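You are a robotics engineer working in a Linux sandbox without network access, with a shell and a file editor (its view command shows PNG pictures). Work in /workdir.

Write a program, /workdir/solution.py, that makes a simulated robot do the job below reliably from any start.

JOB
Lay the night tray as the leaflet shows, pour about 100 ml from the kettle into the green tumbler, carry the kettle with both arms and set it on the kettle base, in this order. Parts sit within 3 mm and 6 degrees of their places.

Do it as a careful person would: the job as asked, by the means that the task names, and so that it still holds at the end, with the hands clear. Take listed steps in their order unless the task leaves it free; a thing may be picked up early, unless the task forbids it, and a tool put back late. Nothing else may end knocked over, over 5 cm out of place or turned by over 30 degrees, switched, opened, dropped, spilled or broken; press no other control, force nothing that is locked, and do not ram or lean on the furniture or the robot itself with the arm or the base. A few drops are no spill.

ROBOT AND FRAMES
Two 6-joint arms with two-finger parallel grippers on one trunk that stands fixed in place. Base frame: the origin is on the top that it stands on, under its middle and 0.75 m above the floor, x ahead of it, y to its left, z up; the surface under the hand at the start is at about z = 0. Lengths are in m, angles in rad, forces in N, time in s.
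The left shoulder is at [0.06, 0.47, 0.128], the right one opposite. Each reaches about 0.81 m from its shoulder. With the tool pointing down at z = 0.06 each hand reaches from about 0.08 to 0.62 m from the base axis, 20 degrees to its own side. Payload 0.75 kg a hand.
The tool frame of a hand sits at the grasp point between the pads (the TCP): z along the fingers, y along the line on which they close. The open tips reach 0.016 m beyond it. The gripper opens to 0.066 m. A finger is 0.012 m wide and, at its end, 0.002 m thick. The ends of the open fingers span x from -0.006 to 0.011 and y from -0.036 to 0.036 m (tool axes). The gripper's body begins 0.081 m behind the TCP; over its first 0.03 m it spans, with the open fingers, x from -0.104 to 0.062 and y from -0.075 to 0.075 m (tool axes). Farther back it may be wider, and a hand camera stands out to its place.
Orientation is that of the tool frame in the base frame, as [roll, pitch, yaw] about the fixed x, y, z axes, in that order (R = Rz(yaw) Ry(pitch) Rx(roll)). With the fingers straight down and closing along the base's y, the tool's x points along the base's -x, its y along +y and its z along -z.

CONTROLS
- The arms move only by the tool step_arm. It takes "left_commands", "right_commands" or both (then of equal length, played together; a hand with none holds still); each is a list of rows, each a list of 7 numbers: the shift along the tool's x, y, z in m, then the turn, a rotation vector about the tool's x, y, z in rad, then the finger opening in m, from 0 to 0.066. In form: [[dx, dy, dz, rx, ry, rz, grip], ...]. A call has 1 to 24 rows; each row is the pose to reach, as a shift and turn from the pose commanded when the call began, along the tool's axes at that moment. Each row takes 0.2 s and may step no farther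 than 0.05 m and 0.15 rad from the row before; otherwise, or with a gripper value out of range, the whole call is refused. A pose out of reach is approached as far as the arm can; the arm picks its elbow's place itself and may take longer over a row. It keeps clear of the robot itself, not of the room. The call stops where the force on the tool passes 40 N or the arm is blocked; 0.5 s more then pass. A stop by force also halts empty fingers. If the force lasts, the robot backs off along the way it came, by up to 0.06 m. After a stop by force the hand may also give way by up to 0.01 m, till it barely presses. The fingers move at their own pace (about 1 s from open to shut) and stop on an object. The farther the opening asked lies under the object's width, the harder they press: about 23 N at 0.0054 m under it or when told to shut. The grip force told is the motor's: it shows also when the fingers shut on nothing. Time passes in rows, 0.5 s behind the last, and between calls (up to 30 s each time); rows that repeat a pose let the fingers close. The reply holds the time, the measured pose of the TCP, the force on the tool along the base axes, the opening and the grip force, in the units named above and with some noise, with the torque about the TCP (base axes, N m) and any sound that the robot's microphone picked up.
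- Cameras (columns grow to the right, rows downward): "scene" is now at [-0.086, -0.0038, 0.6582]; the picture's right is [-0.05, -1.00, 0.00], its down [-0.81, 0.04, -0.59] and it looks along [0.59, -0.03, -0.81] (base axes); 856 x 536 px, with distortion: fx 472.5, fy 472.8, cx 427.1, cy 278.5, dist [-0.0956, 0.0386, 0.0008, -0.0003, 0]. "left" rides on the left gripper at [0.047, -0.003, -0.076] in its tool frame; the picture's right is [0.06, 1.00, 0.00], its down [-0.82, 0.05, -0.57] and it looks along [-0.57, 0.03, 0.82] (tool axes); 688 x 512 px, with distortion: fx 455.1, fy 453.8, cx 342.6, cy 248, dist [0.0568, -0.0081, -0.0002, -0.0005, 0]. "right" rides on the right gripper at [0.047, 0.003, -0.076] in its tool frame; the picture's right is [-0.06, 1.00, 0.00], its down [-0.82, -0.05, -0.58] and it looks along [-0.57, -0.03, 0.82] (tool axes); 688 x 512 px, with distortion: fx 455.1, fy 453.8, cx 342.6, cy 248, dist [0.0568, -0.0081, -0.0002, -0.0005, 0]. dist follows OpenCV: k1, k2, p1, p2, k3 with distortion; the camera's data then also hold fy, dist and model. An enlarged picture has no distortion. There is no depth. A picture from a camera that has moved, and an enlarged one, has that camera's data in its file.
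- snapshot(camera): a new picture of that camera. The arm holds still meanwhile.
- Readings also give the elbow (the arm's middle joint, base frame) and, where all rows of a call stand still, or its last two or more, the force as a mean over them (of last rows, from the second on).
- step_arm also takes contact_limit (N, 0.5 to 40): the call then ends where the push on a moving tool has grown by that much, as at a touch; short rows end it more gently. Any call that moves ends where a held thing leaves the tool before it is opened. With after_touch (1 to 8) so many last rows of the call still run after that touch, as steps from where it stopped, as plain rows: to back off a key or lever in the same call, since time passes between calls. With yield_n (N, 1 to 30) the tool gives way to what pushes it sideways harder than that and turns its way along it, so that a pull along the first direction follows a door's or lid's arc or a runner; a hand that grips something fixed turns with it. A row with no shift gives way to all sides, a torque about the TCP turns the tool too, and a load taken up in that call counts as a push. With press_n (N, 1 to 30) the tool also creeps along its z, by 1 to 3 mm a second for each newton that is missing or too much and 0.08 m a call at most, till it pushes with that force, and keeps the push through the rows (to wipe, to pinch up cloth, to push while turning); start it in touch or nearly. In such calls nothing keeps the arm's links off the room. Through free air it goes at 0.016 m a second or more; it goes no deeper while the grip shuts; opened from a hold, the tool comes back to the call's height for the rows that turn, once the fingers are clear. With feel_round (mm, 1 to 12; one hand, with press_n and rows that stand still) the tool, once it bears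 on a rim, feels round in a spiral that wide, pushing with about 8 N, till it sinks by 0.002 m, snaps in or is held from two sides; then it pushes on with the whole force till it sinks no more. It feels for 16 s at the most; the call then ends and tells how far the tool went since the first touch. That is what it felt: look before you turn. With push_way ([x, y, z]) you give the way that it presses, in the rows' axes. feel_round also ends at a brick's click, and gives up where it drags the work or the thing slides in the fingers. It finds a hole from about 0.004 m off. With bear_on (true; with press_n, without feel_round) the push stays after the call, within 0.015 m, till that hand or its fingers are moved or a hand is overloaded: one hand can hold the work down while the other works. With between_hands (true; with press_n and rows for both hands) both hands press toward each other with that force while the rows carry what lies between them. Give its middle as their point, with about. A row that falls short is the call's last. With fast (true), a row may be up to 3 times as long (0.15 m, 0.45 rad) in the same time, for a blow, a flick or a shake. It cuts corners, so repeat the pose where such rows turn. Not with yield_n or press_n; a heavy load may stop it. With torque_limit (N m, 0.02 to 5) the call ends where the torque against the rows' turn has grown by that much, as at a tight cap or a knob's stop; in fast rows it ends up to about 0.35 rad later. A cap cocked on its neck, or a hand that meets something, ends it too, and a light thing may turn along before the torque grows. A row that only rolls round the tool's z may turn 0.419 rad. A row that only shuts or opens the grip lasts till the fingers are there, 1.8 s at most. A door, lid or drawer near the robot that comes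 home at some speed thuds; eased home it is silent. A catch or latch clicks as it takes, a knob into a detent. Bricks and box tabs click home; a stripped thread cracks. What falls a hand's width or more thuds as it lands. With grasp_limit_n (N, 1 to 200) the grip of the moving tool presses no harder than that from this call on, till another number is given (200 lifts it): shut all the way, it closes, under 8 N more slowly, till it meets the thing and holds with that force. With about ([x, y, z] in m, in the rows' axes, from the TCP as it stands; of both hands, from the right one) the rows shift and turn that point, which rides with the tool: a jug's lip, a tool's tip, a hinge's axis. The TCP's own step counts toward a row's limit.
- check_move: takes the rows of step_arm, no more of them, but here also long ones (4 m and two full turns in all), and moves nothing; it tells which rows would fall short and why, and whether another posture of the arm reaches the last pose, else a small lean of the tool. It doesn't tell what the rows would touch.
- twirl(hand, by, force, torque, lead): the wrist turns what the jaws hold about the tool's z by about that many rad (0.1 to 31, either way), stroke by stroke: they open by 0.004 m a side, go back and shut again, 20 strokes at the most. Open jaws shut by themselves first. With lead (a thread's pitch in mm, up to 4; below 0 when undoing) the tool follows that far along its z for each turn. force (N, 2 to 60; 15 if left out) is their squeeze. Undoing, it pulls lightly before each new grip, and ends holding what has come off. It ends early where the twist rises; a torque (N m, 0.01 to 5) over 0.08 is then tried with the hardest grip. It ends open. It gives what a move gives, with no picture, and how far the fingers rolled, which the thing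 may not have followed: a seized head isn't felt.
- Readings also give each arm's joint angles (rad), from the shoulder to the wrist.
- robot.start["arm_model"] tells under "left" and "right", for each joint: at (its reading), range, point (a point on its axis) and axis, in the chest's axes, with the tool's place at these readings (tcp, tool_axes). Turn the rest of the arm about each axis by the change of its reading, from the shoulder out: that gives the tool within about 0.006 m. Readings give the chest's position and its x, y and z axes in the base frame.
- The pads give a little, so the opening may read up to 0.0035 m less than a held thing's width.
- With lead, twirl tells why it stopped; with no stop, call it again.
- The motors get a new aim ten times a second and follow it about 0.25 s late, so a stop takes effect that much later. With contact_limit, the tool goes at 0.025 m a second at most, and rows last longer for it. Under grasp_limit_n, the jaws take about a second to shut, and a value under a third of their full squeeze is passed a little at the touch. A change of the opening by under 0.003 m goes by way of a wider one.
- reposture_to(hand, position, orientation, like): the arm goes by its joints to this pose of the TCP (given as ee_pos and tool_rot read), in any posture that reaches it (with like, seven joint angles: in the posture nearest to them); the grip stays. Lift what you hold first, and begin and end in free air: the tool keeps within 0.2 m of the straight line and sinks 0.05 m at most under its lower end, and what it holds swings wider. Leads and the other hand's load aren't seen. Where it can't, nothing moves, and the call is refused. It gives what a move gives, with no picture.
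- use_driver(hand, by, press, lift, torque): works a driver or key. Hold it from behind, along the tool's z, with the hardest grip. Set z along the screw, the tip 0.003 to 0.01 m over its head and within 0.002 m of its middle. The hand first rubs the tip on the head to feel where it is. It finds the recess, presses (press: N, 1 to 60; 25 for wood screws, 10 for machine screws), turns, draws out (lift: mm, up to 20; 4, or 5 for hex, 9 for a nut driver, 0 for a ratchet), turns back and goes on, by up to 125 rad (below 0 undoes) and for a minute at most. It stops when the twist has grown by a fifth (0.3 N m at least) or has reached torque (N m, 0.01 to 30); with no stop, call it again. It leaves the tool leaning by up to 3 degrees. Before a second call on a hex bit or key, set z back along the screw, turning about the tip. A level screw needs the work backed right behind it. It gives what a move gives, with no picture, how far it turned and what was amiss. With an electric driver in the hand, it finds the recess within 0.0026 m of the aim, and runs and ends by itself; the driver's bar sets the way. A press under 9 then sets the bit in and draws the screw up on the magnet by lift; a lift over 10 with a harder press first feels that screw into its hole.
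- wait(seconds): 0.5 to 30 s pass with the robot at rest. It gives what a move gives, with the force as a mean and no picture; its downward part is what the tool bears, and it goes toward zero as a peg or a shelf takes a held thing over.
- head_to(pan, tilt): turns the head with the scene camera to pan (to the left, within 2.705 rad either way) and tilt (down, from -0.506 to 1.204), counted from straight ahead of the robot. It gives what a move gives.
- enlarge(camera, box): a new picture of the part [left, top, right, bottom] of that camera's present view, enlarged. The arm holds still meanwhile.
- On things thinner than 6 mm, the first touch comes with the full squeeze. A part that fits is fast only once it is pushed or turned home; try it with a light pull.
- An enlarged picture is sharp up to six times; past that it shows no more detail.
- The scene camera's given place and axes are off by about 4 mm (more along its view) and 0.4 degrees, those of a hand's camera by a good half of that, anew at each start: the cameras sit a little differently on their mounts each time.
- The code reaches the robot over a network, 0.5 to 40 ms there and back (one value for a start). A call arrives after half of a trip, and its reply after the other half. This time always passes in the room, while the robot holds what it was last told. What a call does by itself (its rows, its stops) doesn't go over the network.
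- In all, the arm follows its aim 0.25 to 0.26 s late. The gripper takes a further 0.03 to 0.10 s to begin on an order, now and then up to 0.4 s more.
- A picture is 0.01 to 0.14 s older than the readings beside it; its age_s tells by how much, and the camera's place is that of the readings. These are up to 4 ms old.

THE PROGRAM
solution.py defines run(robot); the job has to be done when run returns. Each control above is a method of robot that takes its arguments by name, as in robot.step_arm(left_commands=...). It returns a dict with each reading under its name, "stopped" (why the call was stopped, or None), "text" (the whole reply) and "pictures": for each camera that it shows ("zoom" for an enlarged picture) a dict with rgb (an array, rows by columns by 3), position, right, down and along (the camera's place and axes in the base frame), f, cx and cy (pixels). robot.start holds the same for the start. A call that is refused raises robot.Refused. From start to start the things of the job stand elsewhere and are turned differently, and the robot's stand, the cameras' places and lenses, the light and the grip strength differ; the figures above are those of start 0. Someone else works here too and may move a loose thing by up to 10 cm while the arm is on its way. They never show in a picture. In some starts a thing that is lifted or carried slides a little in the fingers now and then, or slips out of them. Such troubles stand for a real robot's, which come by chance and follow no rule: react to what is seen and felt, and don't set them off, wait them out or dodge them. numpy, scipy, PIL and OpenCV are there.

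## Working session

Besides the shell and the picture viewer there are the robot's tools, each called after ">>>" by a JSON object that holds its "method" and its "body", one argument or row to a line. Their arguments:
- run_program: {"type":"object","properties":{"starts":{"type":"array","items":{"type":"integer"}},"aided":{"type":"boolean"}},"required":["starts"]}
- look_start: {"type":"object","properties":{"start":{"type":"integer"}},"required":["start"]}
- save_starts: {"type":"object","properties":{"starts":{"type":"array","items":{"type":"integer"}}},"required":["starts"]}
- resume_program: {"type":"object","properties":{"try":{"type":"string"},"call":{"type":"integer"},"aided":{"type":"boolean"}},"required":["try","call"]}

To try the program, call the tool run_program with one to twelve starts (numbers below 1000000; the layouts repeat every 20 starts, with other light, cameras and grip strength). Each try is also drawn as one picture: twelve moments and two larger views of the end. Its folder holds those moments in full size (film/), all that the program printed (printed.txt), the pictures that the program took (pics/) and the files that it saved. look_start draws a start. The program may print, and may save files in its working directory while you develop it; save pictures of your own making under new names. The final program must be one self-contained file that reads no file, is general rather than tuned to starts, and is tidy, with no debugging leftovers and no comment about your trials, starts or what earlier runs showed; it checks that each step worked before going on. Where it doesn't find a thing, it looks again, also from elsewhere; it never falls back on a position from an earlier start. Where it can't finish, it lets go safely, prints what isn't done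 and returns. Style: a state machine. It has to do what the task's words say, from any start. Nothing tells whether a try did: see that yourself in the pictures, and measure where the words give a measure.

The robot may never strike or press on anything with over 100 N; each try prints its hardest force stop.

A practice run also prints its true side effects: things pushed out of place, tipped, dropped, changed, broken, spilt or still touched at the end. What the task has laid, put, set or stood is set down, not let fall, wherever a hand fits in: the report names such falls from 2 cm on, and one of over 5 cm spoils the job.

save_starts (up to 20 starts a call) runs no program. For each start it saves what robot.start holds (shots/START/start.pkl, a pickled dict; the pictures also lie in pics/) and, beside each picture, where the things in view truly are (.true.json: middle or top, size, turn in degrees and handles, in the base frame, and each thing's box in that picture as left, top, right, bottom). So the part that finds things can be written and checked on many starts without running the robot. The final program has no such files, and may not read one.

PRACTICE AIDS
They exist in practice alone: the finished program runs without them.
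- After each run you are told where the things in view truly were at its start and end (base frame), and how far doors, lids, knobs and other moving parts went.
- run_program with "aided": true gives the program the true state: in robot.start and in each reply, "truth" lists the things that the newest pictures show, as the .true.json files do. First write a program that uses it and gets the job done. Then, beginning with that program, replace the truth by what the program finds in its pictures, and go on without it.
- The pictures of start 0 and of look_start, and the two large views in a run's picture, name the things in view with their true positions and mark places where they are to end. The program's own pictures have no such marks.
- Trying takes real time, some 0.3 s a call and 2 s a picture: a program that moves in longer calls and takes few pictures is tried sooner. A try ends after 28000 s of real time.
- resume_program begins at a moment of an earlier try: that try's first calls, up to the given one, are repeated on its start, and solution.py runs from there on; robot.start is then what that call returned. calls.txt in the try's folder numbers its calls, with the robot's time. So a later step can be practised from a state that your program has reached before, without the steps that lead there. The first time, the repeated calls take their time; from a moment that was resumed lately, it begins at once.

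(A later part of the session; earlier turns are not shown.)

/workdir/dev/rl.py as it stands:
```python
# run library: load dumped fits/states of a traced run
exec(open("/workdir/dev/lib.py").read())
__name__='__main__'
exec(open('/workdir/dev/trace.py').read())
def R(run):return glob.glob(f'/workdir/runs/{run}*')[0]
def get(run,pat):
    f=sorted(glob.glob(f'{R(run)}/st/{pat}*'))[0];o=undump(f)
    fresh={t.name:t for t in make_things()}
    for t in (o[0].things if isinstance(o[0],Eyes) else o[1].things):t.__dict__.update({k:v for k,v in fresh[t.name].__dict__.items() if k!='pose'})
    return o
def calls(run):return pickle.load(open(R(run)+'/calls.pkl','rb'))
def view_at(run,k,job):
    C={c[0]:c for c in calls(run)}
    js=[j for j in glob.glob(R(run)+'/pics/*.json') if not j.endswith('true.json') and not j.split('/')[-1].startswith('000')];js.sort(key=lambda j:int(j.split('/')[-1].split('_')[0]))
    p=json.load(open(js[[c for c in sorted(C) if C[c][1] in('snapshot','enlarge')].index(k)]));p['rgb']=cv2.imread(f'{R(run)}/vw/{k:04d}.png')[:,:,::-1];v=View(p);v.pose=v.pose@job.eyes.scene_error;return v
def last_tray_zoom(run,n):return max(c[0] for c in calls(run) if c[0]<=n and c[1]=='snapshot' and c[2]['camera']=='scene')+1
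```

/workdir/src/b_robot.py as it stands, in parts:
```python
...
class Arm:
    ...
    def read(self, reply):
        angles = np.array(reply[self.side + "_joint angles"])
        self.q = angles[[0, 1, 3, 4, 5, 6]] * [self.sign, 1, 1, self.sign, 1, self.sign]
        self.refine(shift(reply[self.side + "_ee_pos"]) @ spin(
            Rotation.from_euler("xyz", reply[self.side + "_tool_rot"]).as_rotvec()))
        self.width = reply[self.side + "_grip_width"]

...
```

```bash
cd /workdir; cat src/i_kettle.py
```

```text
# ---------------------------------------------------------------------------------- carrying the kettle

KETTLE_MIDDLE, KETTLE_WEIGHT, RIM = mm(3, 0, 80), 10.5, mm(0, 0, 110)
KETTLE_POINTS = np.vstack([circle(24) * np.interp(z, *np.array(KETTLE_WALL).T[1::-1]) * MM + z * MM * Z
                           for z in np.linspace(15, 189, 10)] + [SPOUT, mm(-66, 0, 162), mm(0, 0, 15), mm(122, 0, 60)])
# Places on the handle, and the way that it runs there. The left hand takes the top, the right one the lower part.
HANDLE_PLACES = {"left": [(mm(73, 0, 189), X)],
                 "right": [(mm(118, 0, 100), unit(mm(-12, 0, -99))), (mm(113, 0, 80), unit(mm(-33, 0, -94)))]}
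# For each hand: swings about the handle and pitches (degrees), and the share of the tilt that its pads let pass.
GRIP_CHOICES = {"left": (range(-10, 11, 10), range(-30, 1, 5), np.arange(0, 0.7, 0.15)),
                "right": (range(-40, 41, 10), range(-50, 11, 10), np.arange(0.15, 1.0, 0.15))}
# The handle tends to slide along the left fingers, so they reach well past it.
OVERREACH = {"left": shift(0.018 * Z), "right": np.eye(4)}
MOST_TORQUE = 16.0  # that a shoulder can still lift
STRIDES = mm(14, 16, 28, 50, 40, 50)  # how far each joint goes in a row

# A stage of the course is the kettle's tilt in degrees; the stages below 0 lift it straight off its base.
ON_BASE, LIFTED, READY, LAST_POUR = -10, 0, 40, 84
STAGES = np.r_[2 * ON_BASE, LIFTED:LAST_POUR + 1:4]


class Course:
    """The kettle's way from its base until it pours into a tumbler, as low as the things on the desk allow."""

    def __init__(self, rest, rim, turn, solids):
        self.turn = turn
        share = np.clip(STAGES / READY, 0, 1)
        share -= 0.1 * np.sin(2 * math.pi * share)
        facing = spin(Z, turn * share) @ turning(rest)
        poses = facing @ spin(Y, -np.maximum(STAGES, 0) * DEG)
        poured = shift(rim + 0.008 * facing[:, :3, 0]) @ poses @ shift(-SPOUT)
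        start, ready = placed(rest, KETTLE_MIDDLE), placed(poured[STAGES == READY][0], KETTLE_MIDDLE)
        carried = shift(start + share[:, None] * (ready - start) * [1, 1, 0]) @ poses @ shift(-KETTLE_MIDDLE)
        poses = np.where(STAGES[:, None, None] < READY, carried, poured)
        rises = np.arange(0.022, 0.2, 0.004)
        points = placed(shift(rises[:, None, None] * Z) @ poses, KETTLE_POINTS)
        is_free = (clearance(points, solids, most=0.03) > 0.02) & (points[..., 2].min(-1) > 0.03)
        heights = poses[:, 2, 3] + np.where(is_free, 0, rises[:, None]).max(0) + 0.004
        heights = np.maximum(heights, poses[:, 2, 3] + rises[0])
        middles = heights + turned(poses, KETTLE_MIDDLE)[:, 2]
        is_carried = STAGES <= READY
        eased = (middles[is_carried] - 0.005 * np.abs(STAGES[:, None] - STAGES[is_carried])).max(1)
        poses[2:, 2, 3] = (heights + np.maximum(eased - middles, 0))[2:]
        poses[:2] = shift([-0.025 * Z, 0.025 * Z]) @ rest
        self.knots = poses @ shift(KETTLE_MIDDLE)

    def pose(self, stage):
        place = np.asarray(np.interp(stage, STAGES, np.arange(len(STAGES))))
        k = np.minimum(place.astype(int), len(STAGES) - 2)
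        way = untwist(inverse(self.knots[k]) @ self.knots[k + 1])
        return self.knots[k] @ twist((place - k)[..., None] * way) @ shift(-KETTLE_MIDDLE)


def pivoted(grip, pivot, stage):
    """A hand's pose on the kettle. The pads let the handle pivot, so the hand need not tilt all the way."""
    return grip @ spin(Y, pivot * np.maximum(stage, 0) * DEG)


def hand_loads(kettle, upper, lower):
    """What the kettle puts on two points of its handle."""
    span, weight = turned(kettle, lower - upper), -KETTLE_WEIGHT * Z
    moment = np.cross(turned(kettle, KETTLE_MIDDLE - upper), weight)
    on_lower = (np.cross(moment, span) + 0.5 * dot(weight, span)[..., None] * span) / dot(span, span)[..., None]
    return weight - on_lower, on_lower


def handle_grips(side, kettle):
    """The grips that a hand can have without touching more than the handle: poses, pivots and costs."""
    rows = []
    for (point, along), swing, pitch, pivot, flip in itertools.product(HANDLE_PLACES[side], *GRIP_CHOICES[side], (0, 1)):
        across = turned(spin(along, swing * DEG), Y)
        pose = frame(point, np.cross(across, along), across) @ spin(Y, pitch * DEG) @ spin(Z, math.pi * flip)
        cost = 0.8 * pivot + (swing / 35) ** 2 + (side == "left") * (pitch / 30) ** 2 + 10 * point[2]
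        rows.append((pose, -pivot if flip else pivot, cost))
    poses, pivots, costs = map(np.array, zip(*rows))
    held = pivoted(poses, pivots, np.array([[0], [READY], [LAST_POUR]])) @ OVERREACH[side]
    is_clear = ((clearance(placed(held, finger_points(0.045)), kettle.body[:-2]) > -0.003)
                & (clearance(placed(held, HAND_POINTS), kettle.body) > 0.008)).all(0)
    return poses[is_clear], pivots[is_clear], costs[is_clear]


def best_grips(arm, grips, course, load, solids, sight):
    """The few grips with which an arm follows a course best, as (cost, pose, pivot, tool poses)."""
    poses, pivots, costs = grips
    stages = np.r_[ON_BASE, ON_BASE, STAGES[2::2]]
    tools = course.pose(stages) @ pivoted(poses[:, None], pivots[:, None], stages)
    tools[:, 0] = tools[:, 0] @ shift(-0.045 * Z)
    tools[:, 1:] = tools[:, 1:] @ OVERREACH[arm.side]
    q, room = arm.solve(tools)
    room = np.minimum(room.min(1), 0.8 - np.abs(np.diff(q, axis=1)).max((1, 2)))
    chosen = np.flatnonzero(room > 0)
    torques = arm.torques(q[chosen], load(course.pose(stages)))[..., 1]
    spare = MOST_TORQUE - torques[:, stages > READY].max(1)
    costs = costs[chosen] + 0.06 / (room[chosen] + 0.03) + 5 * np.exp(-1.2 * spare) + 0.5 * torques[:, 1]
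    found = []
    for cost, k in sorted(zip(costs[spare > 0], chosen[spare > 0]))[:40]:
        gap = arm.gaps(q[k], finger_points(OPEN), solids).min()
        view = arm.gaps(q[k, stages > 60], finger_points(OPEN), [sight]).min()
        if gap > 0.008 and view > 0:
            found.append((cost + 0.015 / gap - 60 * min(view, 0.015), poses[k], pivots[k], tools[k]))
    return sorted(found, key=lambda grip: grip[0])[:8]


def plan_pour(rig, kettle, rest, tumbler, solids, eye):
    """The best course from the kettle's rest, and pair of grips, that leave the head a view of the water."""
    rim, water = placed(tumbler.pose, RIM), placed(tumbler.pose, RIM / 2)
    sight = drum(12, 30, 400).at(frame(water, eye - water, Y))
    grips, plans = [handle_grips(arm.side, kettle) for arm in rig.arms], []
    upper, lower = HANDLE_PLACES["left"][0][0], HANDLE_PLACES["right"][-1][0]
    for turn in np.arange(-30, 61, 10) * DEG:
        course = Course(rest, rim, turn, solids)
        view = clearance(placed(course.pose(np.arange(64, LAST_POUR, 6)), KETTLE_POINTS), [sight], most=0.02).min()
        if view < 0 or clearance(placed(course.pose(np.arange(2, LAST_POUR, 2)), KETTLE_POINTS), solids).min() < 0.012:
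            continue
        lefts, rights = (best_grips(arm, grips[k], course, lambda poses: hand_loads(poses, upper, lower)[k], solids, sight)
                         for k, arm in enumerate(rig.arms))
        for left, right in itertools.product(lefts, rights):
            apart = clearance(placed(inverse(left[3]) @ right[3], np.vstack([finger_points(OPEN), HAND_POINTS])), HAND_HULL)
            if apart.min() > 0.012:
                plans.append((left[0] + right[0] - 40 * view + 0.3 * abs(turn), course, left[1:3], right[1:3]))
    if not plans:
        raise Trouble("no way to pour with both hands")
    return min(plans, key=lambda plan: plan[0])[1:]


class Carrier:
    """Moves the kettle along its course with both hands, and keeps the soft arms from sagging under it."""

    def __init__(self, rig, course, *grips):
        self.rig, self.course = rig, course
        self.grips, self.pivots = map(np.array, zip(*grips))
        self.offsets = np.zeros((2, 3))
        self.stage = LIFTED
        self.astray = np.eye(4)  # leads from the course to the kettle, until that has been brought onto it
        self.widths = self.taken_at = None

    def pose(self, stage):
        return self.astray @ self.course.pose(stage)

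    def holds(self, stage):
        return self.pose(stage) @ pivoted(self.grips, self.pivots, stage)

    def hands(self):
        """The points where the fingers hold the handle."""
        return np.array([origin(arm.tool() @ inverse(OVERREACH[arm.side])) for arm in self.rig.arms])

    def postures(self, stage):
        holds = shift(self.offsets) @ self.holds(stage)
        return np.array([arm.solve(hold @ OVERREACH[arm.side])[0] for arm, hold in zip(self.rig.arms, holds)])

    def free_arms(self):
        return [arm for arm in self.rig.arms if arm.grip > 0 or not 0.02 < arm.width < 0.05]

    def feel(self):
        """Makes sure that the fingers' openings have not jumped, as they do when the handle slides."""
        before, self.widths = self.widths, np.array([arm.width for arm in self.rig.arms])
        if self.free_arms():
            raise Trouble("a hand has lost the kettle")
        if before is not None and self.stage > LIFTED and np.abs(self.widths - before).max() > 0.0008:
            raise Trouble("the kettle has slid in the hands")

    def is_loose(self):
        return norm(origin(self.grips) - self.taken_at).max() > 0.015

    def move(self, stage, share=1.0, gain=0.6):
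        """Goes to a stage, bearing this share of the weight, and learns from where the hands come to rest."""
        aims = np.array([arm.aim for arm in self.rig.arms])
        count, lag = 1 + int((np.abs(self.postures(stage) - aims) / STRIDES).max()), aims - self.postures(self.stage)
        path = np.array([self.postures(stage + rest * (self.stage - stage)) + rest * lag
                         for rest in np.linspace(1, 0, count + 1)[1:]])
        for arm, load in zip(self.rig.arms, hand_loads(self.pose(stage), *origin(self.grips))):
            arm.load = share * load
        self.stage = stage
        self.rig.play(dict(zip(self.rig.arms, np.swapaxes(path, 0, 1))))
        self.feel()
        self.offsets = (self.offsets + gain * self.misses()).clip(-0.02, 0.02)

    def travel(self, stage):
        for step in np.linspace(self.stage, stage, 2 + int(abs(stage - self.stage) / 5))[1:]:
            self.move(step)

    def find_stage(self):
        """After a stop: takes the stage that is nearest to where the hands are."""
        self.astray = np.eye(4)
        self.stage = min(range(ON_BASE, LAST_POUR), key=lambda stage: norm(origin(self.holds(stage)) - self.hands()).sum())

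    def slides(self):
        """The poses that the kettle may have come to by sliding in one hand and pivoting in the other."""
        hands = self.hands()
        rolls = about(hands[0], spin(unit(hands[1] - hands[0]), np.arange(-15, 16, 5) * DEG))
        pivots = [about(hand, spin(arm.tool()[:3, 1], np.arange(-36, 37, 2) * DEG))
                  for hand, arm in zip(hands, self.rig.arms)]
        return combined(rolls, np.concatenate(pivots)) @ self.felt()

    def swings(self):
        """The poses that the kettle may have swung to about the one hand that still holds it."""
        k = self.rig.arms.index(self.rig.other(*self.free_arms()))
        turns = combined(combined(yaws(31, 10, -30), spin(X, np.array([-10, 0, 10]) * DEG)),
                         spin(Y, -np.arange(0, 100, 6) * DEG))
        facing = turning(levelled(self.pose(min(self.stage, READY))))
        return shift(self.hands()[k]) @ facing @ turns @ shift(-origin(self.grips[k]))

    def meet(self, kettle):
        """Takes the kettle to be at this pose, beside the nearest stage of the course."""
        stages = np.arange(LIFTED, LAST_POUR)
        ways = placed(self.course.pose(stages), KETTLE_POINTS) - placed(kettle, KETTLE_POINTS)
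        self.stage = stages[norm(ways[..., :2]).mean(1).argmin()]
        self.astray = kettle @ inverse(self.course.pose(self.stage))

    def take_up(self, kettle):
        """Takes over the weight of the kettle where it stands or hangs, lifts it and brings it onto the course."""
        self.meet(kettle)
        self.grips[:, :3, 3] = self.taken_at = placed(inverse(kettle), self.hands())
        self.offsets, self.widths = np.zeros((2, 3)), None
        goal, lifts = self.course.pose(self.stage), shift(np.outer(mm(2.5, 6, 12.5, 20, 25), Z)) @ kettle
        count = 1 + int(norm(placed(goal, KETTLE_POINTS) - placed(lifts[-1], KETTLE_POINTS)).max() / 0.012)
        for k, pose in enumerate([*lifts, *between(lifts[-1], goal, count)]):
            self.astray = pose @ inverse(goal)
            self.move(self.stage, min(0.4 * (k + 1), 1), 0.4)

    def misses(self):
        """How far each hand is from its place, without the part that only stretches the handle."""
        wanted = origin(self.holds(self.stage))
        misses = wanted - self.hands()
        along = unit(wanted[1] - wanted[0])
        return misses - np.outer([-0.5, 0.5], along * ((misses[1] - misses[0]) @ along))

    def felt(self):
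        """The kettle's pose as the hands tell it."""
        wanted = origin(self.holds(self.stage))
        hands = wanted - self.misses()
        swing = np.cross(unit(wanted[1] - wanted[0]), unit(hands[1] - hands[0]))
        return shift(hands.mean(0)) @ spin(swing) @ shift(-wanted.mean(0)) @ self.pose(self.stage)

    def correct(self, seen):
        """Moves the grips to where the kettle has slid in them; if it is only a little askew, turns them as well."""
        places = placed(inverse(seen) @ self.felt(), origin(self.grips))
        if is_near(seen, self.felt(), 0.1, 7 * DEG):
            self.grips = inverse(seen) @ self.pose(self.stage) @ self.grips
        self.grips[:, :3, 3] = places
```

```bash
cd /workdir; sed -n 1,330p src/z_job.py
```

```text
# ---------------------------------------------------------------------------------- the job

class State(enum.Enum):
    """Each state is carried out by the method of Job that has its name."""
    BEGIN = enum.auto()
    LOOK = enum.auto()
    CALIBRATE = enum.auto()
    CHOOSE = enum.auto()
    REACH = enum.auto()
    GRASP = enum.auto()
    LIFT = enum.auto()
    CARRY = enum.auto()
    HAND_OVER = enum.auto()
    ALIGN = enum.auto()
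    INSERT = enum.auto()
    SLOT = enum.auto()
    NUDGE = enum.auto()
    RELEASE = enum.auto()
    REACH_KETTLE = enum.auto()
    GRASP_KETTLE = enum.auto()
    BRING_KETTLE = enum.auto()
    TILT = enum.auto()
    FILL = enum.auto()
    MEASURE = enum.auto()
    RETURN_KETTLE = enum.auto()
    SET_DOWN = enum.auto()
    LET_GO = enum.auto()
    RECOVER = enum.auto()
    STEADY_KETTLE = enum.auto()
    FREE_HAND = enum.auto()
    GIVE_UP = enum.auto()
    DONE = enum.auto()


MOST_VISITS = 12
SEATED_FIT, KETTLE_FIT, SURE_KETTLE_FIT = 0.34, 0.2, 0.43
RISING_RATE, STOPPING_TIME = 0.0012, 1.2
CARD_LEEWAY = 0.0018


class Job:
    """The state machine: every state checks its own result and names the state that follows."""

    def __init__(self, robot):
        self.rig = Rig(robot)
        self.things = make_things()
        self.leaflet, self.board, self.tray, self.kettle, *self.parts = self.things
        self.holder, self.card, self.tumbler = self.parts[0], self.parts[1], self.parts[4]
        self.eyes, self.planner = Eyes(self.rig, self.things), Planner(self.rig, self.things)
        self.view = self.part = self.move = self.hold = None
        self.laid, self.on_tray = [], []
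        self.carrier = self.gauge = self.rest = self.kettle_at_first = None
        self.is_carrying, self.level, self.dry_stage = False, NO_WATER, READY
        self.state = State.BEGIN

    def run(self):
        visits = collections.Counter()
        while self.state is not State.DONE:
            visits[self.state, len(self.laid)] += 1
            if visits[self.state, len(self.laid)] > MOST_VISITS:
                self.state = State.GIVE_UP
            try:
                self.state = getattr(self, self.state.name.lower())()
            except (Trouble, self.rig.robot.Refused) as trouble:
                print(f"{self.state.name.lower()}: {trouble}")
                self.state = State.DONE if self.state is State.GIVE_UP else State.RECOVER

    # ------------------------------------------------------------------ shared steps

    def travel(self, arm, goal):
        if np.abs(goal - arm.aim).max() > 0.01:
            for q in self.planner.route(arm, goal, self.part if self.hold is not None and arm is self.move.arm else None):
                self.rig.swing({arm: q})
        if arm.has_stopped and arm.grip > 0:
            with contextlib.suppress(self.rig.robot.Refused):
                self.rig.reposture(arm, goal)
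        self.follow_hand()

    def withdraw(self, arm, away):
        """Slides the hand away; at the edge of its reach, also toward its shoulder."""
        inward = unit((origin(arm.shoulder) - origin(arm.tool())) * [1, 1, 0])
        tools = shift(away + np.outer(mm(0, 10, 20, 40), inward)) @ arm.tool(arm.aim)
        self.rig.slide(arm, tools[(arm.solve(tools)[1] > -0.05).argmax()], 0.008)
        self.follow_hand()

    def park(self):
        for arm in self.rig.arms:
            self.travel(arm, parked(arm))

    def follow_hand(self):
        if self.hold is not None:
            self.part.pose = self.move.arm.tool() @ inverse(self.hold)

    def seat(self, part):
        return self.tray.pose @ part.place

    def seek(self, thing):
        """Finds a thing from the head, or else from the hands; gives the view that it was measured in."""
        found = self.eyes.find(thing, self.view) or self.eyes.find(thing, self.eyes.overview())
        for arm, (side, pitch) in itertools.product(self.rig.arms, ((0.15, 0), (0.15, 30), (0.38, 10))):
            if not found and self.hold is None:
                self.travel(arm, hand_down(arm, 0.27, side, 0.34, pitch))
                found = self.eyes.find(thing, self.eyes.overview(arm))
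                self.park()
        if not found:
            raise Trouble(f"the {thing.name} is nowhere to be seen")
        return found.views[0]

    def seek_tray(self):
        before = self.tray.pose
        try:
            view = self.seek(self.tray)
        finally:
            self.tray.pose = before if self.tray.pose is None else self.tray.pose
        for part in self.laid:
            part.pose = self.seat(part)
        return view

    def check_seats(self, view):
        """Strikes off the laid parts that do not sit right; gives those that the view has shown."""
        shown = []
        for part in list(self.laid):
            found = self.eyes.match_seated(part, self.seat(part), view)
            is_hidden = found.seen < 4 * part.shape.size or part is self.holder and self.card in self.laid
            if is_hidden or found.quality > SEATED_FIT:
                shown.append(part)
            if part is self.card and found.quality > SEATED_FIT:
                part.pose = found.pose
            if part not in shown or abs(placed(inverse(self.seat(part)), origin(part.pose))[0]) > CARD_LEEWAY:
                self.laid.remove(part)
        return shown

    def two_views(self, radius):
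        """Pictures of the held part from its hand and from the head."""
        from_hand = self.eyes.look(self.move.arm)
        self.follow_hand()
        from_head = self.eyes.zoom(self.view, self.part.middle(), radius)
        from_head.slack = 0.002
        return [from_hand, from_head]

    def check_hold(self, views):
        """Measures how the part lies in the hand; says whether it was seen there."""
        arm = self.move.arm
        if not self.feels_part(arm):
            raise Trouble(f"the {self.part.name} is not in the hand")
        found = self.eyes.match_held(self.part, arm, views)
        if found.quality > GOOD_FIT:
            self.part.pose, self.hold = found.pose, inverse(found.pose) @ arm.tool()
        return found.quality > GOOD_FIT

    def feels_part(self, arm):
        width = self.part.width(self.move.grasp)
        return max(width - 0.007, 0.0003) < arm.width < width + 0.004

    # ------------------------------------------------------------------ looking round

    def begin(self):
        for arm in self.rig.arms:
            self.rig.reposture(arm, parked(arm))
        self.rig.take(self.rig.robot.head_to(pan=0.0, tilt=0.95))
        self.view = self.eyes.overview()
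        self.seek(self.tray)
        self.eyes.level_head(self.tray, self.view)
        return State.LOOK

    def look(self):
        """Makes sure of where everything is, and of which parts sit in their places."""
        self.park()
        self.view = self.eyes.overview()
        self.on_tray = self.check_seats(self.seek_tray())
        for thing in self.things:
            if thing is self.card and thing.pose is None:
                thing.pose = standing(self.board.pose) @ RACK
            if thing not in [self.tray, *self.on_tray] and not self.eyes.confirm(thing, self.view):
                self.seek(thing)
        return State.CHOOSE if all(arm.is_calibrated for arm in self.rig.arms) else State.CALIBRATE

    def calibrate(self):
        """Learns where an arm truly is from pictures of the tray."""
        arm = next(arm for arm in self.rig.arms if not arm.is_calibrated)
        middle, sightings, miss = self.tray.middle(), [], 1.0
        for q in viewpoints(arm, self.planner, middle):
            self.travel(arm, q)
            self.rig.wait(0.5)
            view = self.eyes.look(arm)
            found = self.eyes.match_from_afar(self.tray, view)
            if found.quality > GOOD_FIT + 0.1:
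                sightings.append((arm.q, self.tray.pose @ inverse(found.pose) @ view.pose, found.information))
                miss = fit_errors(arm, sightings, middle)
        arm.is_calibrated = len(sightings) > 3 and miss < 0.003
        if not arm.is_calibrated:
            arm.errors = np.zeros(18)
        return State.LOOK

    # ------------------------------------------------------------------ laying the tray

    def choose(self):
        """Plans the move of the next part, or of one that is in its way."""
        waiting = [part for part in self.parts if part not in self.laid]
        if not waiting:
            return State.DONE if self.kettle_is_home() and self.is_poured() else State.REACH_KETTLE
        part = waiting[0]
        if part not in self.on_tray:
            self.seek(part)
        self.part, self.move = self.planner.next_move(part, self.seat(part), waiting[1:])
        if not self.move:
            raise Trouble(f"no way to take the {part.name}")
        self.part.pose = self.move.start
        return State.REACH

    def reach(self):
        """Brings the open hand before the part, and measures the part from there."""
        arm, part = self.move.arm, self.part
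        hover = part.pose @ self.move.grasp @ self.move.roll @ shift(-BACK_OFF * Z)
        arm.grip = part.opening(self.move.grasp)
        self.travel(arm, arm.solve(hover)[0])
        for _ in range(3):
            found = self.eyes.match_before_hand(part, self.eyes.look(arm), self.view)
            if found.quality < GOOD_FIT:
                return State.LOOK
            part.pose = found.pose
            if not is_near(found.pose, self.move.start, 0.018, 12 * DEG):
                return State.LOOK
            hover = part.pose @ self.move.grasp @ self.move.roll @ shift(-BACK_OFF * Z)
            if is_near(arm.tool(), hover, 0.006, 4 * DEG):
                break
            self.rig.slide(arm, hover)
        self.rig.settle(arm, hover @ shift(0.012 * Z), -0.012 * hover[:3, 2], 0.002)
        return State.GRASP

    def grasp(self):
        """Puts the fingers round the part, makes sure that it still is there, and closes them."""
        arm, part = self.move.arm, self.part
        tool = part.pose @ self.move.grasp @ self.move.roll
        self.rig.settle(arm, tool, -0.01 * tool[:3, 2], 0.0015)
        found = self.eyes.match_resting(part, part.pose, self.eyes.look(arm), 0.002)
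        if found.quality < 0.8 * GOOD_FIT:
            raise Trouble(f"the {part.name} is no longer between the fingers")
        self.rig.set_grip([arm], 0.0)
        if not self.feels_part(arm):
            raise Trouble(f"the fingers missed the {part.name}")
        self.hold = self.move.grasp @ shift(origin(inverse(found.pose @ self.move.grasp) @ arm.tool()) * [1, 0, 1])
        return State.NUDGE if part is self.card and part in self.on_tray else State.LIFT

    def lift(self):
        self.withdraw(self.move.arm, LIFT * Z)
        self.check_hold(self.two_views(self.part.shape.size + 0.03))
        return State.CARRY

    def carry(self):
        """Takes the part to above where it goes, as it now lies in the hand."""
        arm, part = self.move.arm, self.part
        next_up = part is next(other for other in self.parts if other not in self.laid)
        move = self.planner.move(part, self.seat(part) if next_up else None, (arm, self.hold))
        if not move:
            raise Trouble(f"no way to set the {part.name} down")
        self.move = move
        self.travel(arm, arm.solve(shift((LIFT + 0.005) * Z) @ move.goal @ self.hold)[0])
        return State.ALIGN if move.is_final or part.can_stand else State.HAND_OVER

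    def hand_over(self):
        """Lets the other hand take the card by its free half."""
        giver, card = self.move.arm, self.part
        self.rig.slide(giver, self.move.goal @ self.hold)
        self.check_hold(self.two_views(card.shape.size + 0.03))
        taking = self.planner.take_over(card, card.pose, self.seat(card), giver, self.hold)
        if not taking:
            raise Trouble("the other hand cannot take the card")
        taker, tool = taking.arm, card.pose @ taking.grasp
        taker.grip = card.opening(taking.grasp)
        self.travel(taker, taker.solve(tool @ shift(-BACK_OFF * Z))[0])
        self.rig.settle(taker, tool @ shift(-0.04 * Z), -0.012 * tool[:3, 2], 0.002)
        self.rig.settle(taker, tool, -0.01 * tool[:3, 2], 0.0015)
        self.rig.set_grip([taker], 0.0)
        is_taken, leaving = self.feels_part(taker), taker
        if is_taken:
            self.move, self.hold, leaving = taking, inverse(card.pose) @ taker.tool(), giver
        self.rig.set_grip([leaving], card.opening(taking.grasp))
        self.withdraw(leaving, -BACK_OFF * leaving.tool()[:3, 2])
        self.travel(leaving, parked(leaving))
        return State.LIFT if is_taken else State.CARRY

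    def way_down(self, goal):
        """Tool poses that lead from above a part's goal down to it, by the way that the arm reaches best."""
        if not self.move.is_final or self.part is self.card:
            return shift(np.outer(mm(24 if self.move.is_final else 12, -3), Z)) @ goal @ self.hold
        ways = self.part.ways_in(goal) @ self.hold
        rooms = self.move.arm.solve(shift(0.012 * Z) @ ways[:, 0])[1]
        return ways[np.minimum(rooms, 0.15).argmax()]

    def measure_goal(self, views):
        """Where the part has to go, as this hand's camera sees it; None if the tray has been moved."""
        if not self.move.is_final:
            return self.move.goal
        found = self.eyes.match(self.tray, self.tray.pose, views, ([0.004, 0.004, 0.0015], [0.004, 0.004, 0.03]),
                                (0.006, 0.003, 0.002, 0.001))
        if found.quality < GOOD_FIT:
            return None
        found.anchor_views()
        return found.pose @ inverse(self.tray.pose) @ self.move.goal

    def align(self):
        """Measures part and tray in the same pictures, until the part hangs right over its place."""
        arm = self.move.arm
        self.goal = self.move.goal
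        for attempt in range(4):
            hover = self.way_down(self.goal)[0]
            self.rig.slide(arm, shift(0.012 * Z) @ hover)
            views = self.two_views(0.1)
            self.goal = self.measure_goal(views)
            if self.goal is None:
                self.withdraw(arm, 0.01 * Z)
                self.travel(arm, parked(arm))
                self.view = self.eyes.overview()
                self.seek_tray()
                return State.CARRY
            self.check_hold(views)
            if is_near(self.way_down(self.goal)[0], hover, 0.004, 3 * DEG):
                break
        return State.SLOT if self.part is self.card else State.INSERT

    def insert(self):
        """Lowers the part into its place, and checks that it went home."""
        arm = self.move.arm
        hover, *way = self.way_down(self.goal)
        self.rig.settle(arm, hover, 0.01 * Z)
        for tool in way:
            self.rig.slide(arm, tool, 0.003)
        height = origin(self.goal @ self.hold)[2] + 0.0035
```

```bash
cd /workdir; sed -n 331,650p src/z_job.py
```

```text
        if origin(arm.tool())[2] > height and self.move.is_final:
            self.rig.play({arm: arm.solve(self.part.wiggle(self.goal) @ self.hold)[0]})
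        is_home = origin(arm.tool())[2] < height
        views = self.two_views(0.1)
        goal = self.measure_goal(views)
        if self.check_hold(views) and goal is not None:
            is_home = self.part.pose[2, 3] < goal[2, 3] + 0.0065 if is_home else is_near(self.part.pose, goal)
        if is_home:
            return State.RELEASE
        self.withdraw(arm, 0.025 * Z)
        return State.ALIGN

    def slot(self):
        """Lowers the card to the floor of its slot, and checks that it has not stopped on top of the holder."""
        arm = self.move.arm
        hover, home = self.way_down(self.goal)
        self.rig.settle(arm, hover, 0.01 * Z)
        self.rig.settle(arm, home, 0.012 * Z, 0.001)
        if arm.tool()[2, 3] < home[2, 3] + 0.013:
            return State.RELEASE
        self.withdraw(arm, 0.03 * Z)
        return State.ALIGN

    def nudge(self):
        """Moves the card along its slot by as much as the head saw it to be off."""
        arm, along = self.move.arm, self.move.goal[:3, 0]
        tool = shift(along * dot(along, origin(self.move.goal) - origin(self.move.start))) @ arm.tool()
        self.rig.slide(arm, shift(0.008 * Z) @ tool, 0.003)
        self.rig.settle(arm, tool, 0.008 * Z, 0.0007)
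        return State.RELEASE

    def release(self):
        arm, part = self.move.arm, self.part
        self.rig.set_grip([arm], part.opening(self.move.grasp))
        self.hold = None
        if self.move.is_final:
            self.laid.append(part)
        self.withdraw(arm, -BACK_OFF * arm.tool()[:3, 2])
        return State.LOOK

    # ------------------------------------------------------------------ the kettle

    def is_poured(self):
        return millilitres(self.level) > LEAST_ML

    def kettle_is_home(self):
        """Whether the kettle stands where it stood on its base, however it is turned."""
        view = self.seek(self.kettle)
        found = self.eyes.match(self.kettle, standing(self.kettle.pose), [view], self.kettle.looseness,
                                (0.006, 0.003, 0.002, 0.001), retries=8)
        self.kettle_at_first = origin(found.pose) if self.kettle_at_first is None else self.kettle_at_first
        return found.quality > GOOD_FIT and norm(origin(found.pose) - self.kettle_at_first) < 0.0045

    def match_kettle(self, *guesses, reach=0.012):
        """The kettle's best fit near any of the guesses, in pictures from both hands and from the head."""
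        views = [self.eyes.look(arm) for arm in self.rig.arms]
        middles = placed(np.array(guesses), self.kettle.shape.middle)
        radius = self.kettle.shape.size + 0.02 + 0.5 * norm(middles - middles.mean(0)).max()
        views.append(self.eyes.zoom(self.view, middles.mean(0), radius))
        for view in views:
            view.slack = 0.002
        if len(guesses) > 1:
            guesses = search(views[-1], self.kettle.shape, guesses, reach)[:12]
        return max((self.eyes.match(self.kettle, guess, views, (0.006, 0.05), (0.01, 0.006, 0.004, 0.003, 0.002))
                    for guess in guesses), key=lambda found: found.quality)

    def check_carry(self, has_slid=False):
        """Measures how the kettle hangs in the hands; gives how far its foot or spout was off."""
        carrier = self.carrier
        self.kettle.pose = carrier.felt()
        found = self.match_kettle(self.kettle.pose)
        if has_slid or found.quality < SURE_KETTLE_FIT:
            slid = self.match_kettle(*carrier.slides(), reach=0.003)
            if slid.quality > found.quality + 0.03 and not is_near(slid.pose, found.pose, 0.1, 3 * DEG):
                found = slid
        if found.quality > KETTLE_FIT:
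            self.kettle.pose = found.pose
            carrier.correct(found.pose)
        point = SPOUT if carrier.stage > LIFTED else mm(0, 0, 15)
        return norm((placed(self.kettle.pose, point) - placed(carrier.pose(carrier.stage), point))[:2])

    def reach_kettle(self):
        """Plans the pour, and puts the fingers of the free hands round the handle."""
        kettle = self.kettle
        if not self.carrier:
            self.carrier = Carrier(self.rig, *plan_pour(
                self.rig, kettle, kettle.pose if self.rest is None else self.rest, self.tumbler,
                self.planner.obstacles(None, [kettle]), origin(self.view.pose)))
        carrier = self.carrier
        free = [(self.rig.arms.index(arm), arm) for arm in carrier.free_arms()]
        carrier.meet(kettle.pose)
        for k, arm in free:
            arm.grip = OPEN
            self.travel(arm, arm.solve(carrier.holds(carrier.stage)[k] @ shift(-0.045 * Z))[0])
        found = self.match_kettle(kettle.pose)
        if found.quality < KETTLE_FIT or not is_near(found.pose, kettle.pose, 0.015, 8 * DEG):
            raise Trouble("the kettle is no longer where it was")
        kettle.pose = found.pose
        for k, arm in free:
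            carrier.meet(found.pose_in(k))
            hold = carrier.holds(carrier.stage)[k]
            self.rig.settle(arm, hold @ shift(-0.033 * Z), -0.012 * hold[:3, 2], 0.003)
            self.rig.settle(arm, hold @ OVERREACH[arm.side], -0.01 * hold[:3, 2], 0.0025)
        return State.GRASP_KETTLE

    def grasp_kettle(self):
        """Closes the hands, and lifts the kettle onto its course."""
        carrier = self.carrier
        self.rig.set_grip(self.rig.arms, 0.0)
        found = self.match_kettle(self.kettle.pose)
        if carrier.free_arms() or found.quality < KETTLE_FIT:
            raise Trouble("a hand has missed the kettle's handle")
        if self.rest is None:
            self.rest = found.pose
            carrier.course = Course(self.rest, placed(self.tumbler.pose, RIM), carrier.course.turn,
                                    self.planner.obstacles(None, [self.kettle]))
        self.is_carrying = True
        carrier.take_up(found.pose)
        self.check_carry()
        if self.kettle.pose[2, 3] < self.rest[2, 3] + 0.012:
            raise Trouble("the kettle has not come off its base")
        return self.next_with_kettle(True)

    def next_with_kettle(self, is_firm):
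        """A kettle that is not held firmly goes back to its base, to be taken anew."""
        if self.gauge:
            return State.MEASURE
        return State.BRING_KETTLE if is_firm and not self.is_poured() else State.RETURN_KETTLE

    def sees_tumbler(self):
        found = self.eyes.confirm(self.tumbler, self.eyes.zoom(self.view, self.tumbler.middle(), 0.09))
        if found:
            self.tumbler.pose = found.pose
        return bool(found)

    def bring_kettle(self):
        """Carries the kettle until its spout is over the tumbler."""
        if not self.sees_tumbler():
            return State.RETURN_KETTLE
        self.carrier.travel(READY)
        for _ in range(3):
            if self.check_carry() < 0.006:
                return State.TILT if self.sees_tumbler() else State.RETURN_KETTLE
            self.carrier.move(READY)
        return State.RETURN_KETTLE

    def tilt_to(self, stage):
        if stage > LAST_POUR:
            raise Trouble("the kettle cannot be tilted farther")
        self.carrier.travel(stage)
        self.kettle.pose = self.carrier.felt()

    def tilt(self):
        """Tilts step by step until water runs, and keeps the last picture from before that."""
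        self.gauge = Gauge(self.eyes, self.view, self.tumbler, self.kettle, self.level)
        self.gauge.before, self.dry_stage = self.gauge.blueness(), self.carrier.stage
        while True:
            self.tilt_to(self.carrier.stage + np.interp(self.carrier.stage, [44, 66], [4, 1.7]))
            first = self.gauge.blueness()
            self.rig.wait(1.2)
            second = self.gauge.blueness()
            if self.gauge.shows_flow(first, second) or self.gauge.level(second) > max(0.025, self.level + 0.006):
                return State.FILL
            self.gauge.before, self.dry_stage = second, self.carrier.stage

    def fill(self):
        """Keeps a thin stream running until the level is right."""
        clock, level = self.rig.reply["clock"], self.gauge.level(self.gauge.blueness())
        rate = 0.001
        while millilitres(level + rate * STOPPING_TIME) < WANTED_ML:
            if rate < RISING_RATE:
                self.tilt_to(self.carrier.stage + 0.6)
            self.rig.wait(0.8)
            self.carrier.feel()
            (clock, level), (earlier, lower) = (self.rig.reply["clock"], self.gauge.level(self.gauge.blueness())), (clock, level)
            rate = np.clip((level - lower) / (clock - earlier), 0, 0.008)
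            if self.carrier.stage > self.dry_stage + 6 and level < self.level + 0.005:
                break
        return State.MEASURE

    def measure(self):
        """Tilts back to where the kettle cast the same shadows as before the water ran, and reads the level."""
        highest = self.carrier.stage
        self.carrier.move(self.dry_stage)
        self.tilt_to(self.dry_stage)
        self.rig.wait(2)
        self.level = self.gauge.level(self.gauge.blueness())
        print(f"{millilitres(self.level):.0f} ml are in the tumbler")
        if self.is_poured() or self.carrier.is_loose():
            return State.RETURN_KETTLE
        self.tilt_to(max(self.dry_stage, highest - 4))
        return State.TILT

    def return_kettle(self):
        """Rights the kettle and carries it back; on the way it looks how far it has slid in the hands."""
        self.gauge = None
        self.carrier.travel(min(self.carrier.stage, READY / 2))
        self.check_carry()
        self.carrier.travel(LIFTED)
        return State.SET_DOWN

    def lower_kettle(self):
        for stage, share, gain in ((-6, 1, 0.5), (-8.5, 1, 0.3), (-10.5, 0.7, 0), (-12, 0.3, 0), (-12.5, 0, 0)):
            self.carrier.move(stage, share, gain)

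    def set_down(self):
        """Centres the kettle over its base and lowers it until the base bears it."""
        carrier = self.carrier
        for _ in range(5):
            carrier.move(-3)
            if self.check_carry() < 0.0015:
                break
        self.lower_kettle()
        self.check_carry()
        if self.kettle.pose[2, 3] < self.rest[2, 3] + 0.005:
            return State.LET_GO
        carrier.travel(LIFTED)
        return State.SET_DOWN

    def leave_handle(self, arm):
        self.withdraw(arm, -(0.045 + OVERREACH[arm.side][2, 3]) * arm.tool()[:3, 2])

    def let_go(self):
        self.is_carrying = False
        for arm in self.rig.arms:
            arm.load = np.zeros(3)
        self.rig.set_grip(self.rig.arms, OPEN)
        for arm in self.rig.arms:
            self.leave_handle(arm)
        self.carrier = self.gauge = None
        return State.LOOK

    # ------------------------------------------------------------------ when something went wrong

    def recover(self):
        """Gets the hand into free air; goes on with what it still holds, or looks anew."""
        if self.view is None or self.tray.pose is None:
            return State.BEGIN
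        if self.is_carrying:
            self.carrier.find_stage()
            return State.STEADY_KETTLE
        if self.carrier:
            return State.LET_GO
        if self.move:
            arm = self.move.arm
            self.rig.wait(0.5)
            if self.hold is not None and self.feels_part(arm):
                self.check_hold(self.two_views(self.part.shape.size + 0.03))
            else:
                self.hold = None
                self.rig.set_grip([arm], self.part.opening(self.move.grasp))
            if origin(arm.tool())[2] < 0.16:
                self.withdraw(arm, LIFT * Z if self.hold is not None else -BACK_OFF * arm.tool()[:3, 2])
            if self.hold is not None and arm.has_stopped:
                with contextlib.suppress(self.rig.robot.Refused):
                    self.rig.reposture(arm, arm.aim)
            self.part.distrust(self.move.grasp)
        self.follow_hand()
        return State.LOOK if self.hold is None else State.CARRY

    def steady_kettle(self):
        """Finds how the kettle hangs now, and rights it so far that no water runs."""
        carrier = self.carrier
        self.rig.wait(0.5)
        if carrier.free_arms():
            return State.FREE_HAND
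        for _ in range(2):
            self.check_carry(has_slid=True)
            carrier.move(np.clip(carrier.stage, LIFTED, self.dry_stage))
        return self.next_with_kettle(not carrier.is_loose() and not any(arm.has_stopped for arm in self.rig.arms))

    def free_hand(self):
        """Takes a hand that has lost the kettle away from it, and finds how the kettle now hangs in the other."""
        free = self.carrier.free_arms()
        if len(free) > 1:
            return State.LET_GO
        for arm in free:
            arm.load = np.zeros(3)
            self.leave_handle(arm)
        self.rig.set_grip(free, OPEN)
        found = self.match_kettle(*self.carrier.swings())
        if found.quality < KETTLE_FIT:
            raise Trouble("the kettle is not to be made out")
        self.kettle.pose = found.pose
        return State.REACH_KETTLE

    def give_up(self):
        """Says what is not done, sets down what is held and takes the hands away."""
        steps = [f"laying the {part.name}" for part in self.parts if part not in self.laid]
        steps += [] if self.is_poured() else ["pouring 100 ml"]
        print("Not done:", ", ".join(steps + ["carrying the kettle and setting it on its base"]))
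        if self.is_carrying:
            with contextlib.suppress(Trouble):
                free = self.carrier.free_arms()
                if not free:
                    self.carrier.travel(-3)
                    self.lower_kettle()
                elif len(free) == 1:
                    arm = self.rig.other(*free)
                    self.rig.slide(arm, shift(-arm.tool()[2, 3] * Z) @ arm.tool(), 0.004, contact_limit=15)
        if self.carrier:
            self.let_go()
        if self.hold is not None:
            arm = self.move.arm
            self.move = self.move._replace(is_final=False)
            move = self.planner.move(self.part, None, (arm, self.hold))
            if move and self.part.can_stand:
                self.travel(arm, arm.solve(shift(LIFT * Z) @ move.goal @ self.hold)[0])
            with contextlib.suppress(Trouble):
                height = placed(self.part.pose, self.part.points)[:, 2].min()
                self.rig.slide(arm, shift(-height * Z) @ arm.tool(), 0.004, contact_limit=10)
            self.release()
        self.park()
        return State.DONE


def run(robot):
    Job(robot).run()
```

View /workdir/runs/021_start89/film.png

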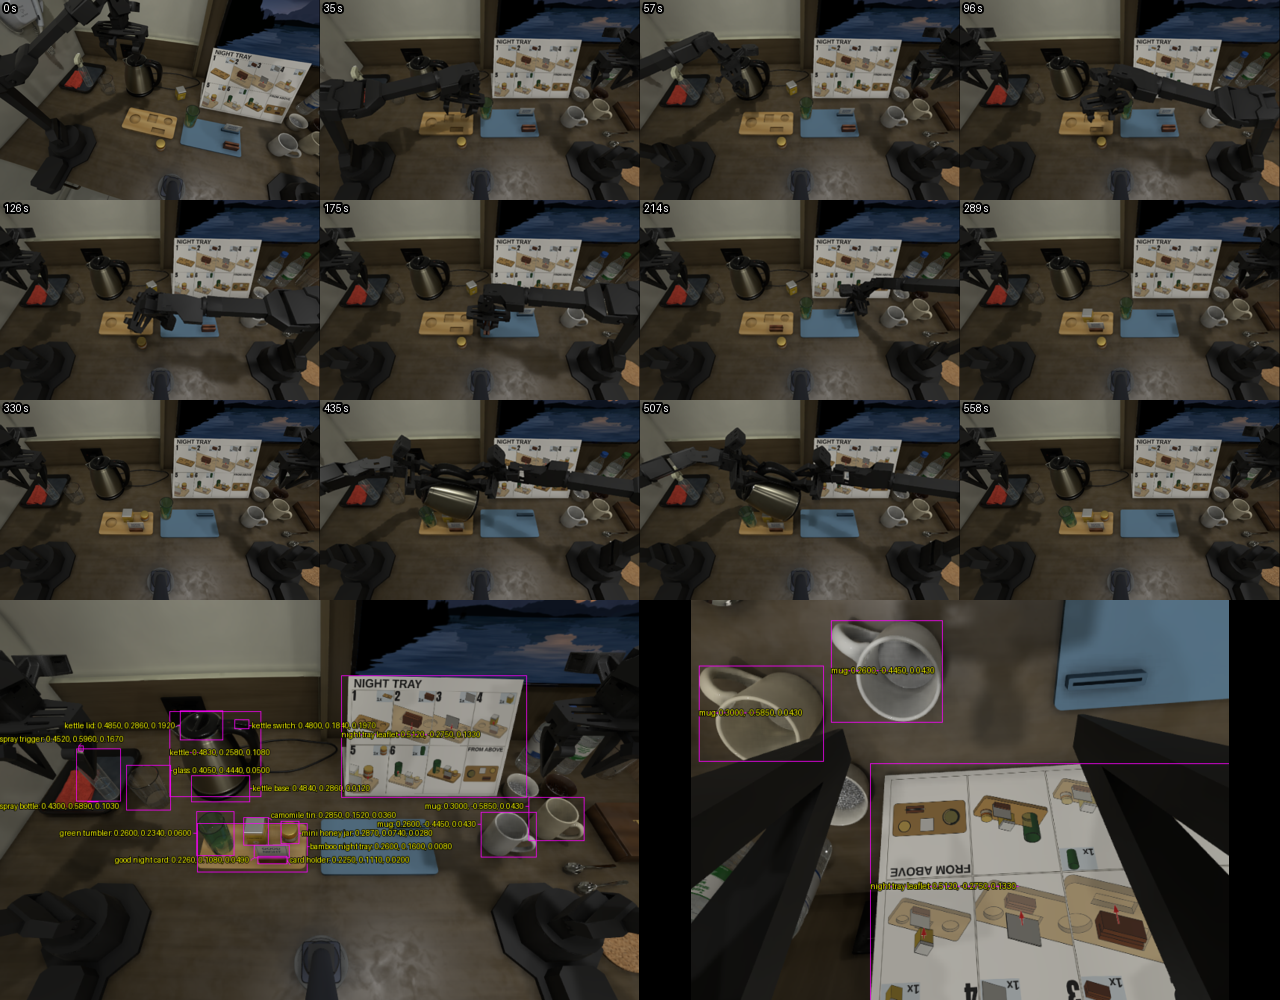

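```bash
cd /workdir; cat > dev/k14.py <<'EOF'
# final offsets of the parts from their places, by truth (tray frame, mm)
exec(open('/workdir/dev/rl.py').read())
NOM={'card holder':(50,-35),'card':(50,-35),'tin':(8,24),'honey jar':(85,26),'tumbler':(-75,0)}
for run in sys.argv[1:]:
    C=calls(run)
    tr=[{o['name']:o for o in c[3]['truth']} for c in C if 'truth' in c[3]]
    last={}
    for d in tr: last.update(d)
    if run==sys.argv[1]: print(list(last)); 
    tray=[v for k,v in last.items() if 'tray' in k][0]
    a=math.radians(tray['yaw']); Rm=np.array([[math.cos(a),math.sin(a)],[-math.sin(a),math.cos(a)]])
    out=[]
    for k,v in last.items():
        if any(w in k for w in('card','tin','honey','tumbler')) and 'rack' not in k:
            p=Rm@(np.array(v['centre'][:2])-tray['centre'][:2])*1e3
            out.append(f"{k}: {p[0]:.1f},{p[1]:.1f},{v['centre'][2]*1e3:.0f} y{(v['yaw']-tray['yaw']):.0f}")
    print(run,tray['yaw'],' | '.join(out))
EOF
python dev/k14.py $(ls runs | grep ^021) 2>&1 | tail -30; for r in runs/021_*; do echo $r; cat $r/printed.txt | tail -5; done
```

```text
['bamboo night tray', 'green tumbler', 'camomile tin', 'mini honey jar', 'card holder', 'good night card', 'kettle', 'kettle base', 'mug', 'spray trigger', 'night tray leaflet', 'hair dryer switch', 'coiled cord', 'glass', 'kettle lid', 'night board', 'spray bottle', 'kettle switch', 'kettle cord', 'hair dryer', 'red cloth', 'sugar pot', 'tray', 'kettle plug', 'kettle socket switch']
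021_start71 -5.0 green tumbler: -73.2,-0.4,60 y141 | camomile tin: 9.0,22.9,36 y180 | mini honey jar: 86.0,26.6,28 y180 | card holder: 50.2,-34.8,20 y180 | good night card: 49.4,-36.8,49 y0
021_start77 -90.0 green tumbler: -74.0,-1.0,60 y37 | camomile tin: 9.0,24.0,36 y-90 | mini honey jar: 85.0,26.0,28 y-83 | card holder: 50.0,-35.0,20 y180 | good night card: 51.0,-35.0,49 y0
021_start81 -87.0 green tumbler: -76.0,2.0,60 y15 | camomile tin: 8.2,23.6,36 y90 | mini honey jar: 84.5,25.6,28 y77 | card holder: 49.2,-35.6,20 y0 | good night card: 51.3,-34.7,49 y0
021_start85 -97.0 green tumbler: -76.8,1.7,60 y-81 | camomile tin: 8.0,25.2,36 y269 | mini honey jar: 85.5,25.6,28 y233 | card holder: 48.7,-35.3,20 y180 | good night card: 49.7,-35.2,49 y0
021_start86 -89.0 green tumbler: -75.0,-0.7,60 y64 | camomile tin: 7.4,24.9,36 y0 | mini honey jar: 84.5,25.5,28 y83 | card holder: 49.4,-34.9,20 y180 | good night card: 50.4,-34.9,49 y0
021_start88 -94.0 green tumbler: -75.1,-1.2,60 y14 | camomile tin: 8.3,24.6,36 y180 | mini honey jar: 85.3,27.0,28 y243 | card holder: 49.5,-34.6,20 y180 | good night card: 49.5,-34.6,49 y0
021_start89 -90.0 green tumbler: -74.0,0.0,60 y265 | camomile tin: 8.0,25.0,36 y180 | mini honey jar: 86.0,27.0,28 y188 | card holder: 49.0,-35.0,20 y180 | good night card: 52.0,-34.0,49 y0
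021_start90 -109.0 green tumbler: -75.6,1.5,60 y21 | camomile tin: 6.7,23.5,36 y90 | mini honey jar: 82.9,26.4,28 y15 | card holder: 48.7,-34.0,20 y0 | good night card: 49.0,-31.8,49 y0
021_start92 -90.0 green tumbler: -75.0,0.0,60 y136 | camomile tin: 8.0,24.0,36 y180 | mini honey jar: 84.0,27.0,28 y-2 | card holder: 49.0,-34.0,20 y0 | good night card: 50.0,-34.0,49 y0
021_start93 -86.0 green tumbler: -75.0,2.2,60 y171 | camomile tin: 7.7,24.5,36 y-90 | mini honey jar: 86.0,25.1,28 y-46 | card holder: 49.6,-35.5,20 y180 | good night card: 49.6,-35.5,49 y0
021_start95 -85.0 green tumbler: -75.2,0.6,60 y-15 | camomile tin: 7.2,25.5,36 y-90 | mini honey jar: 83.6,25.8,28 y-35 | card holder: 49.2,-34.4,20 y0 | good night card: 48.3,-33.3,49 y0
021_start98 -77.0 green tumbler: -74.0,-0.4,60 y165 | camomile tin: 8.8,24.7,36 y0 | mini honey jar: 86.1,26.3,28 y108 | card holder: 49.4,-35.0,20 y180 | good night card: 50.4,-35.2,49 y0
runs/021_start71
95 ml are in the tumbler
runs/021_start77
103 ml are in the tumbler
runs/021_start81
109 ml are in the tumbler
runs/021_start85
95 ml are in the tumbler
runs/021_start86
101 ml are in the tumbler
runs/021_start88
103 ml are in the tumbler
runs/021_start89
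99 ml are in the tumbler
runs/021_start90
95 ml are in the tumbler
runs/021_start92
103 ml are in the tumbler
return_kettle: the kettle has slid in the hands
runs/021_start93
99 ml are in the tumbler
runs/021_start95
105 ml are in the tumbler
runs/021_start98
73 ml are in the tumbler
97 ml are in the tumbler
```

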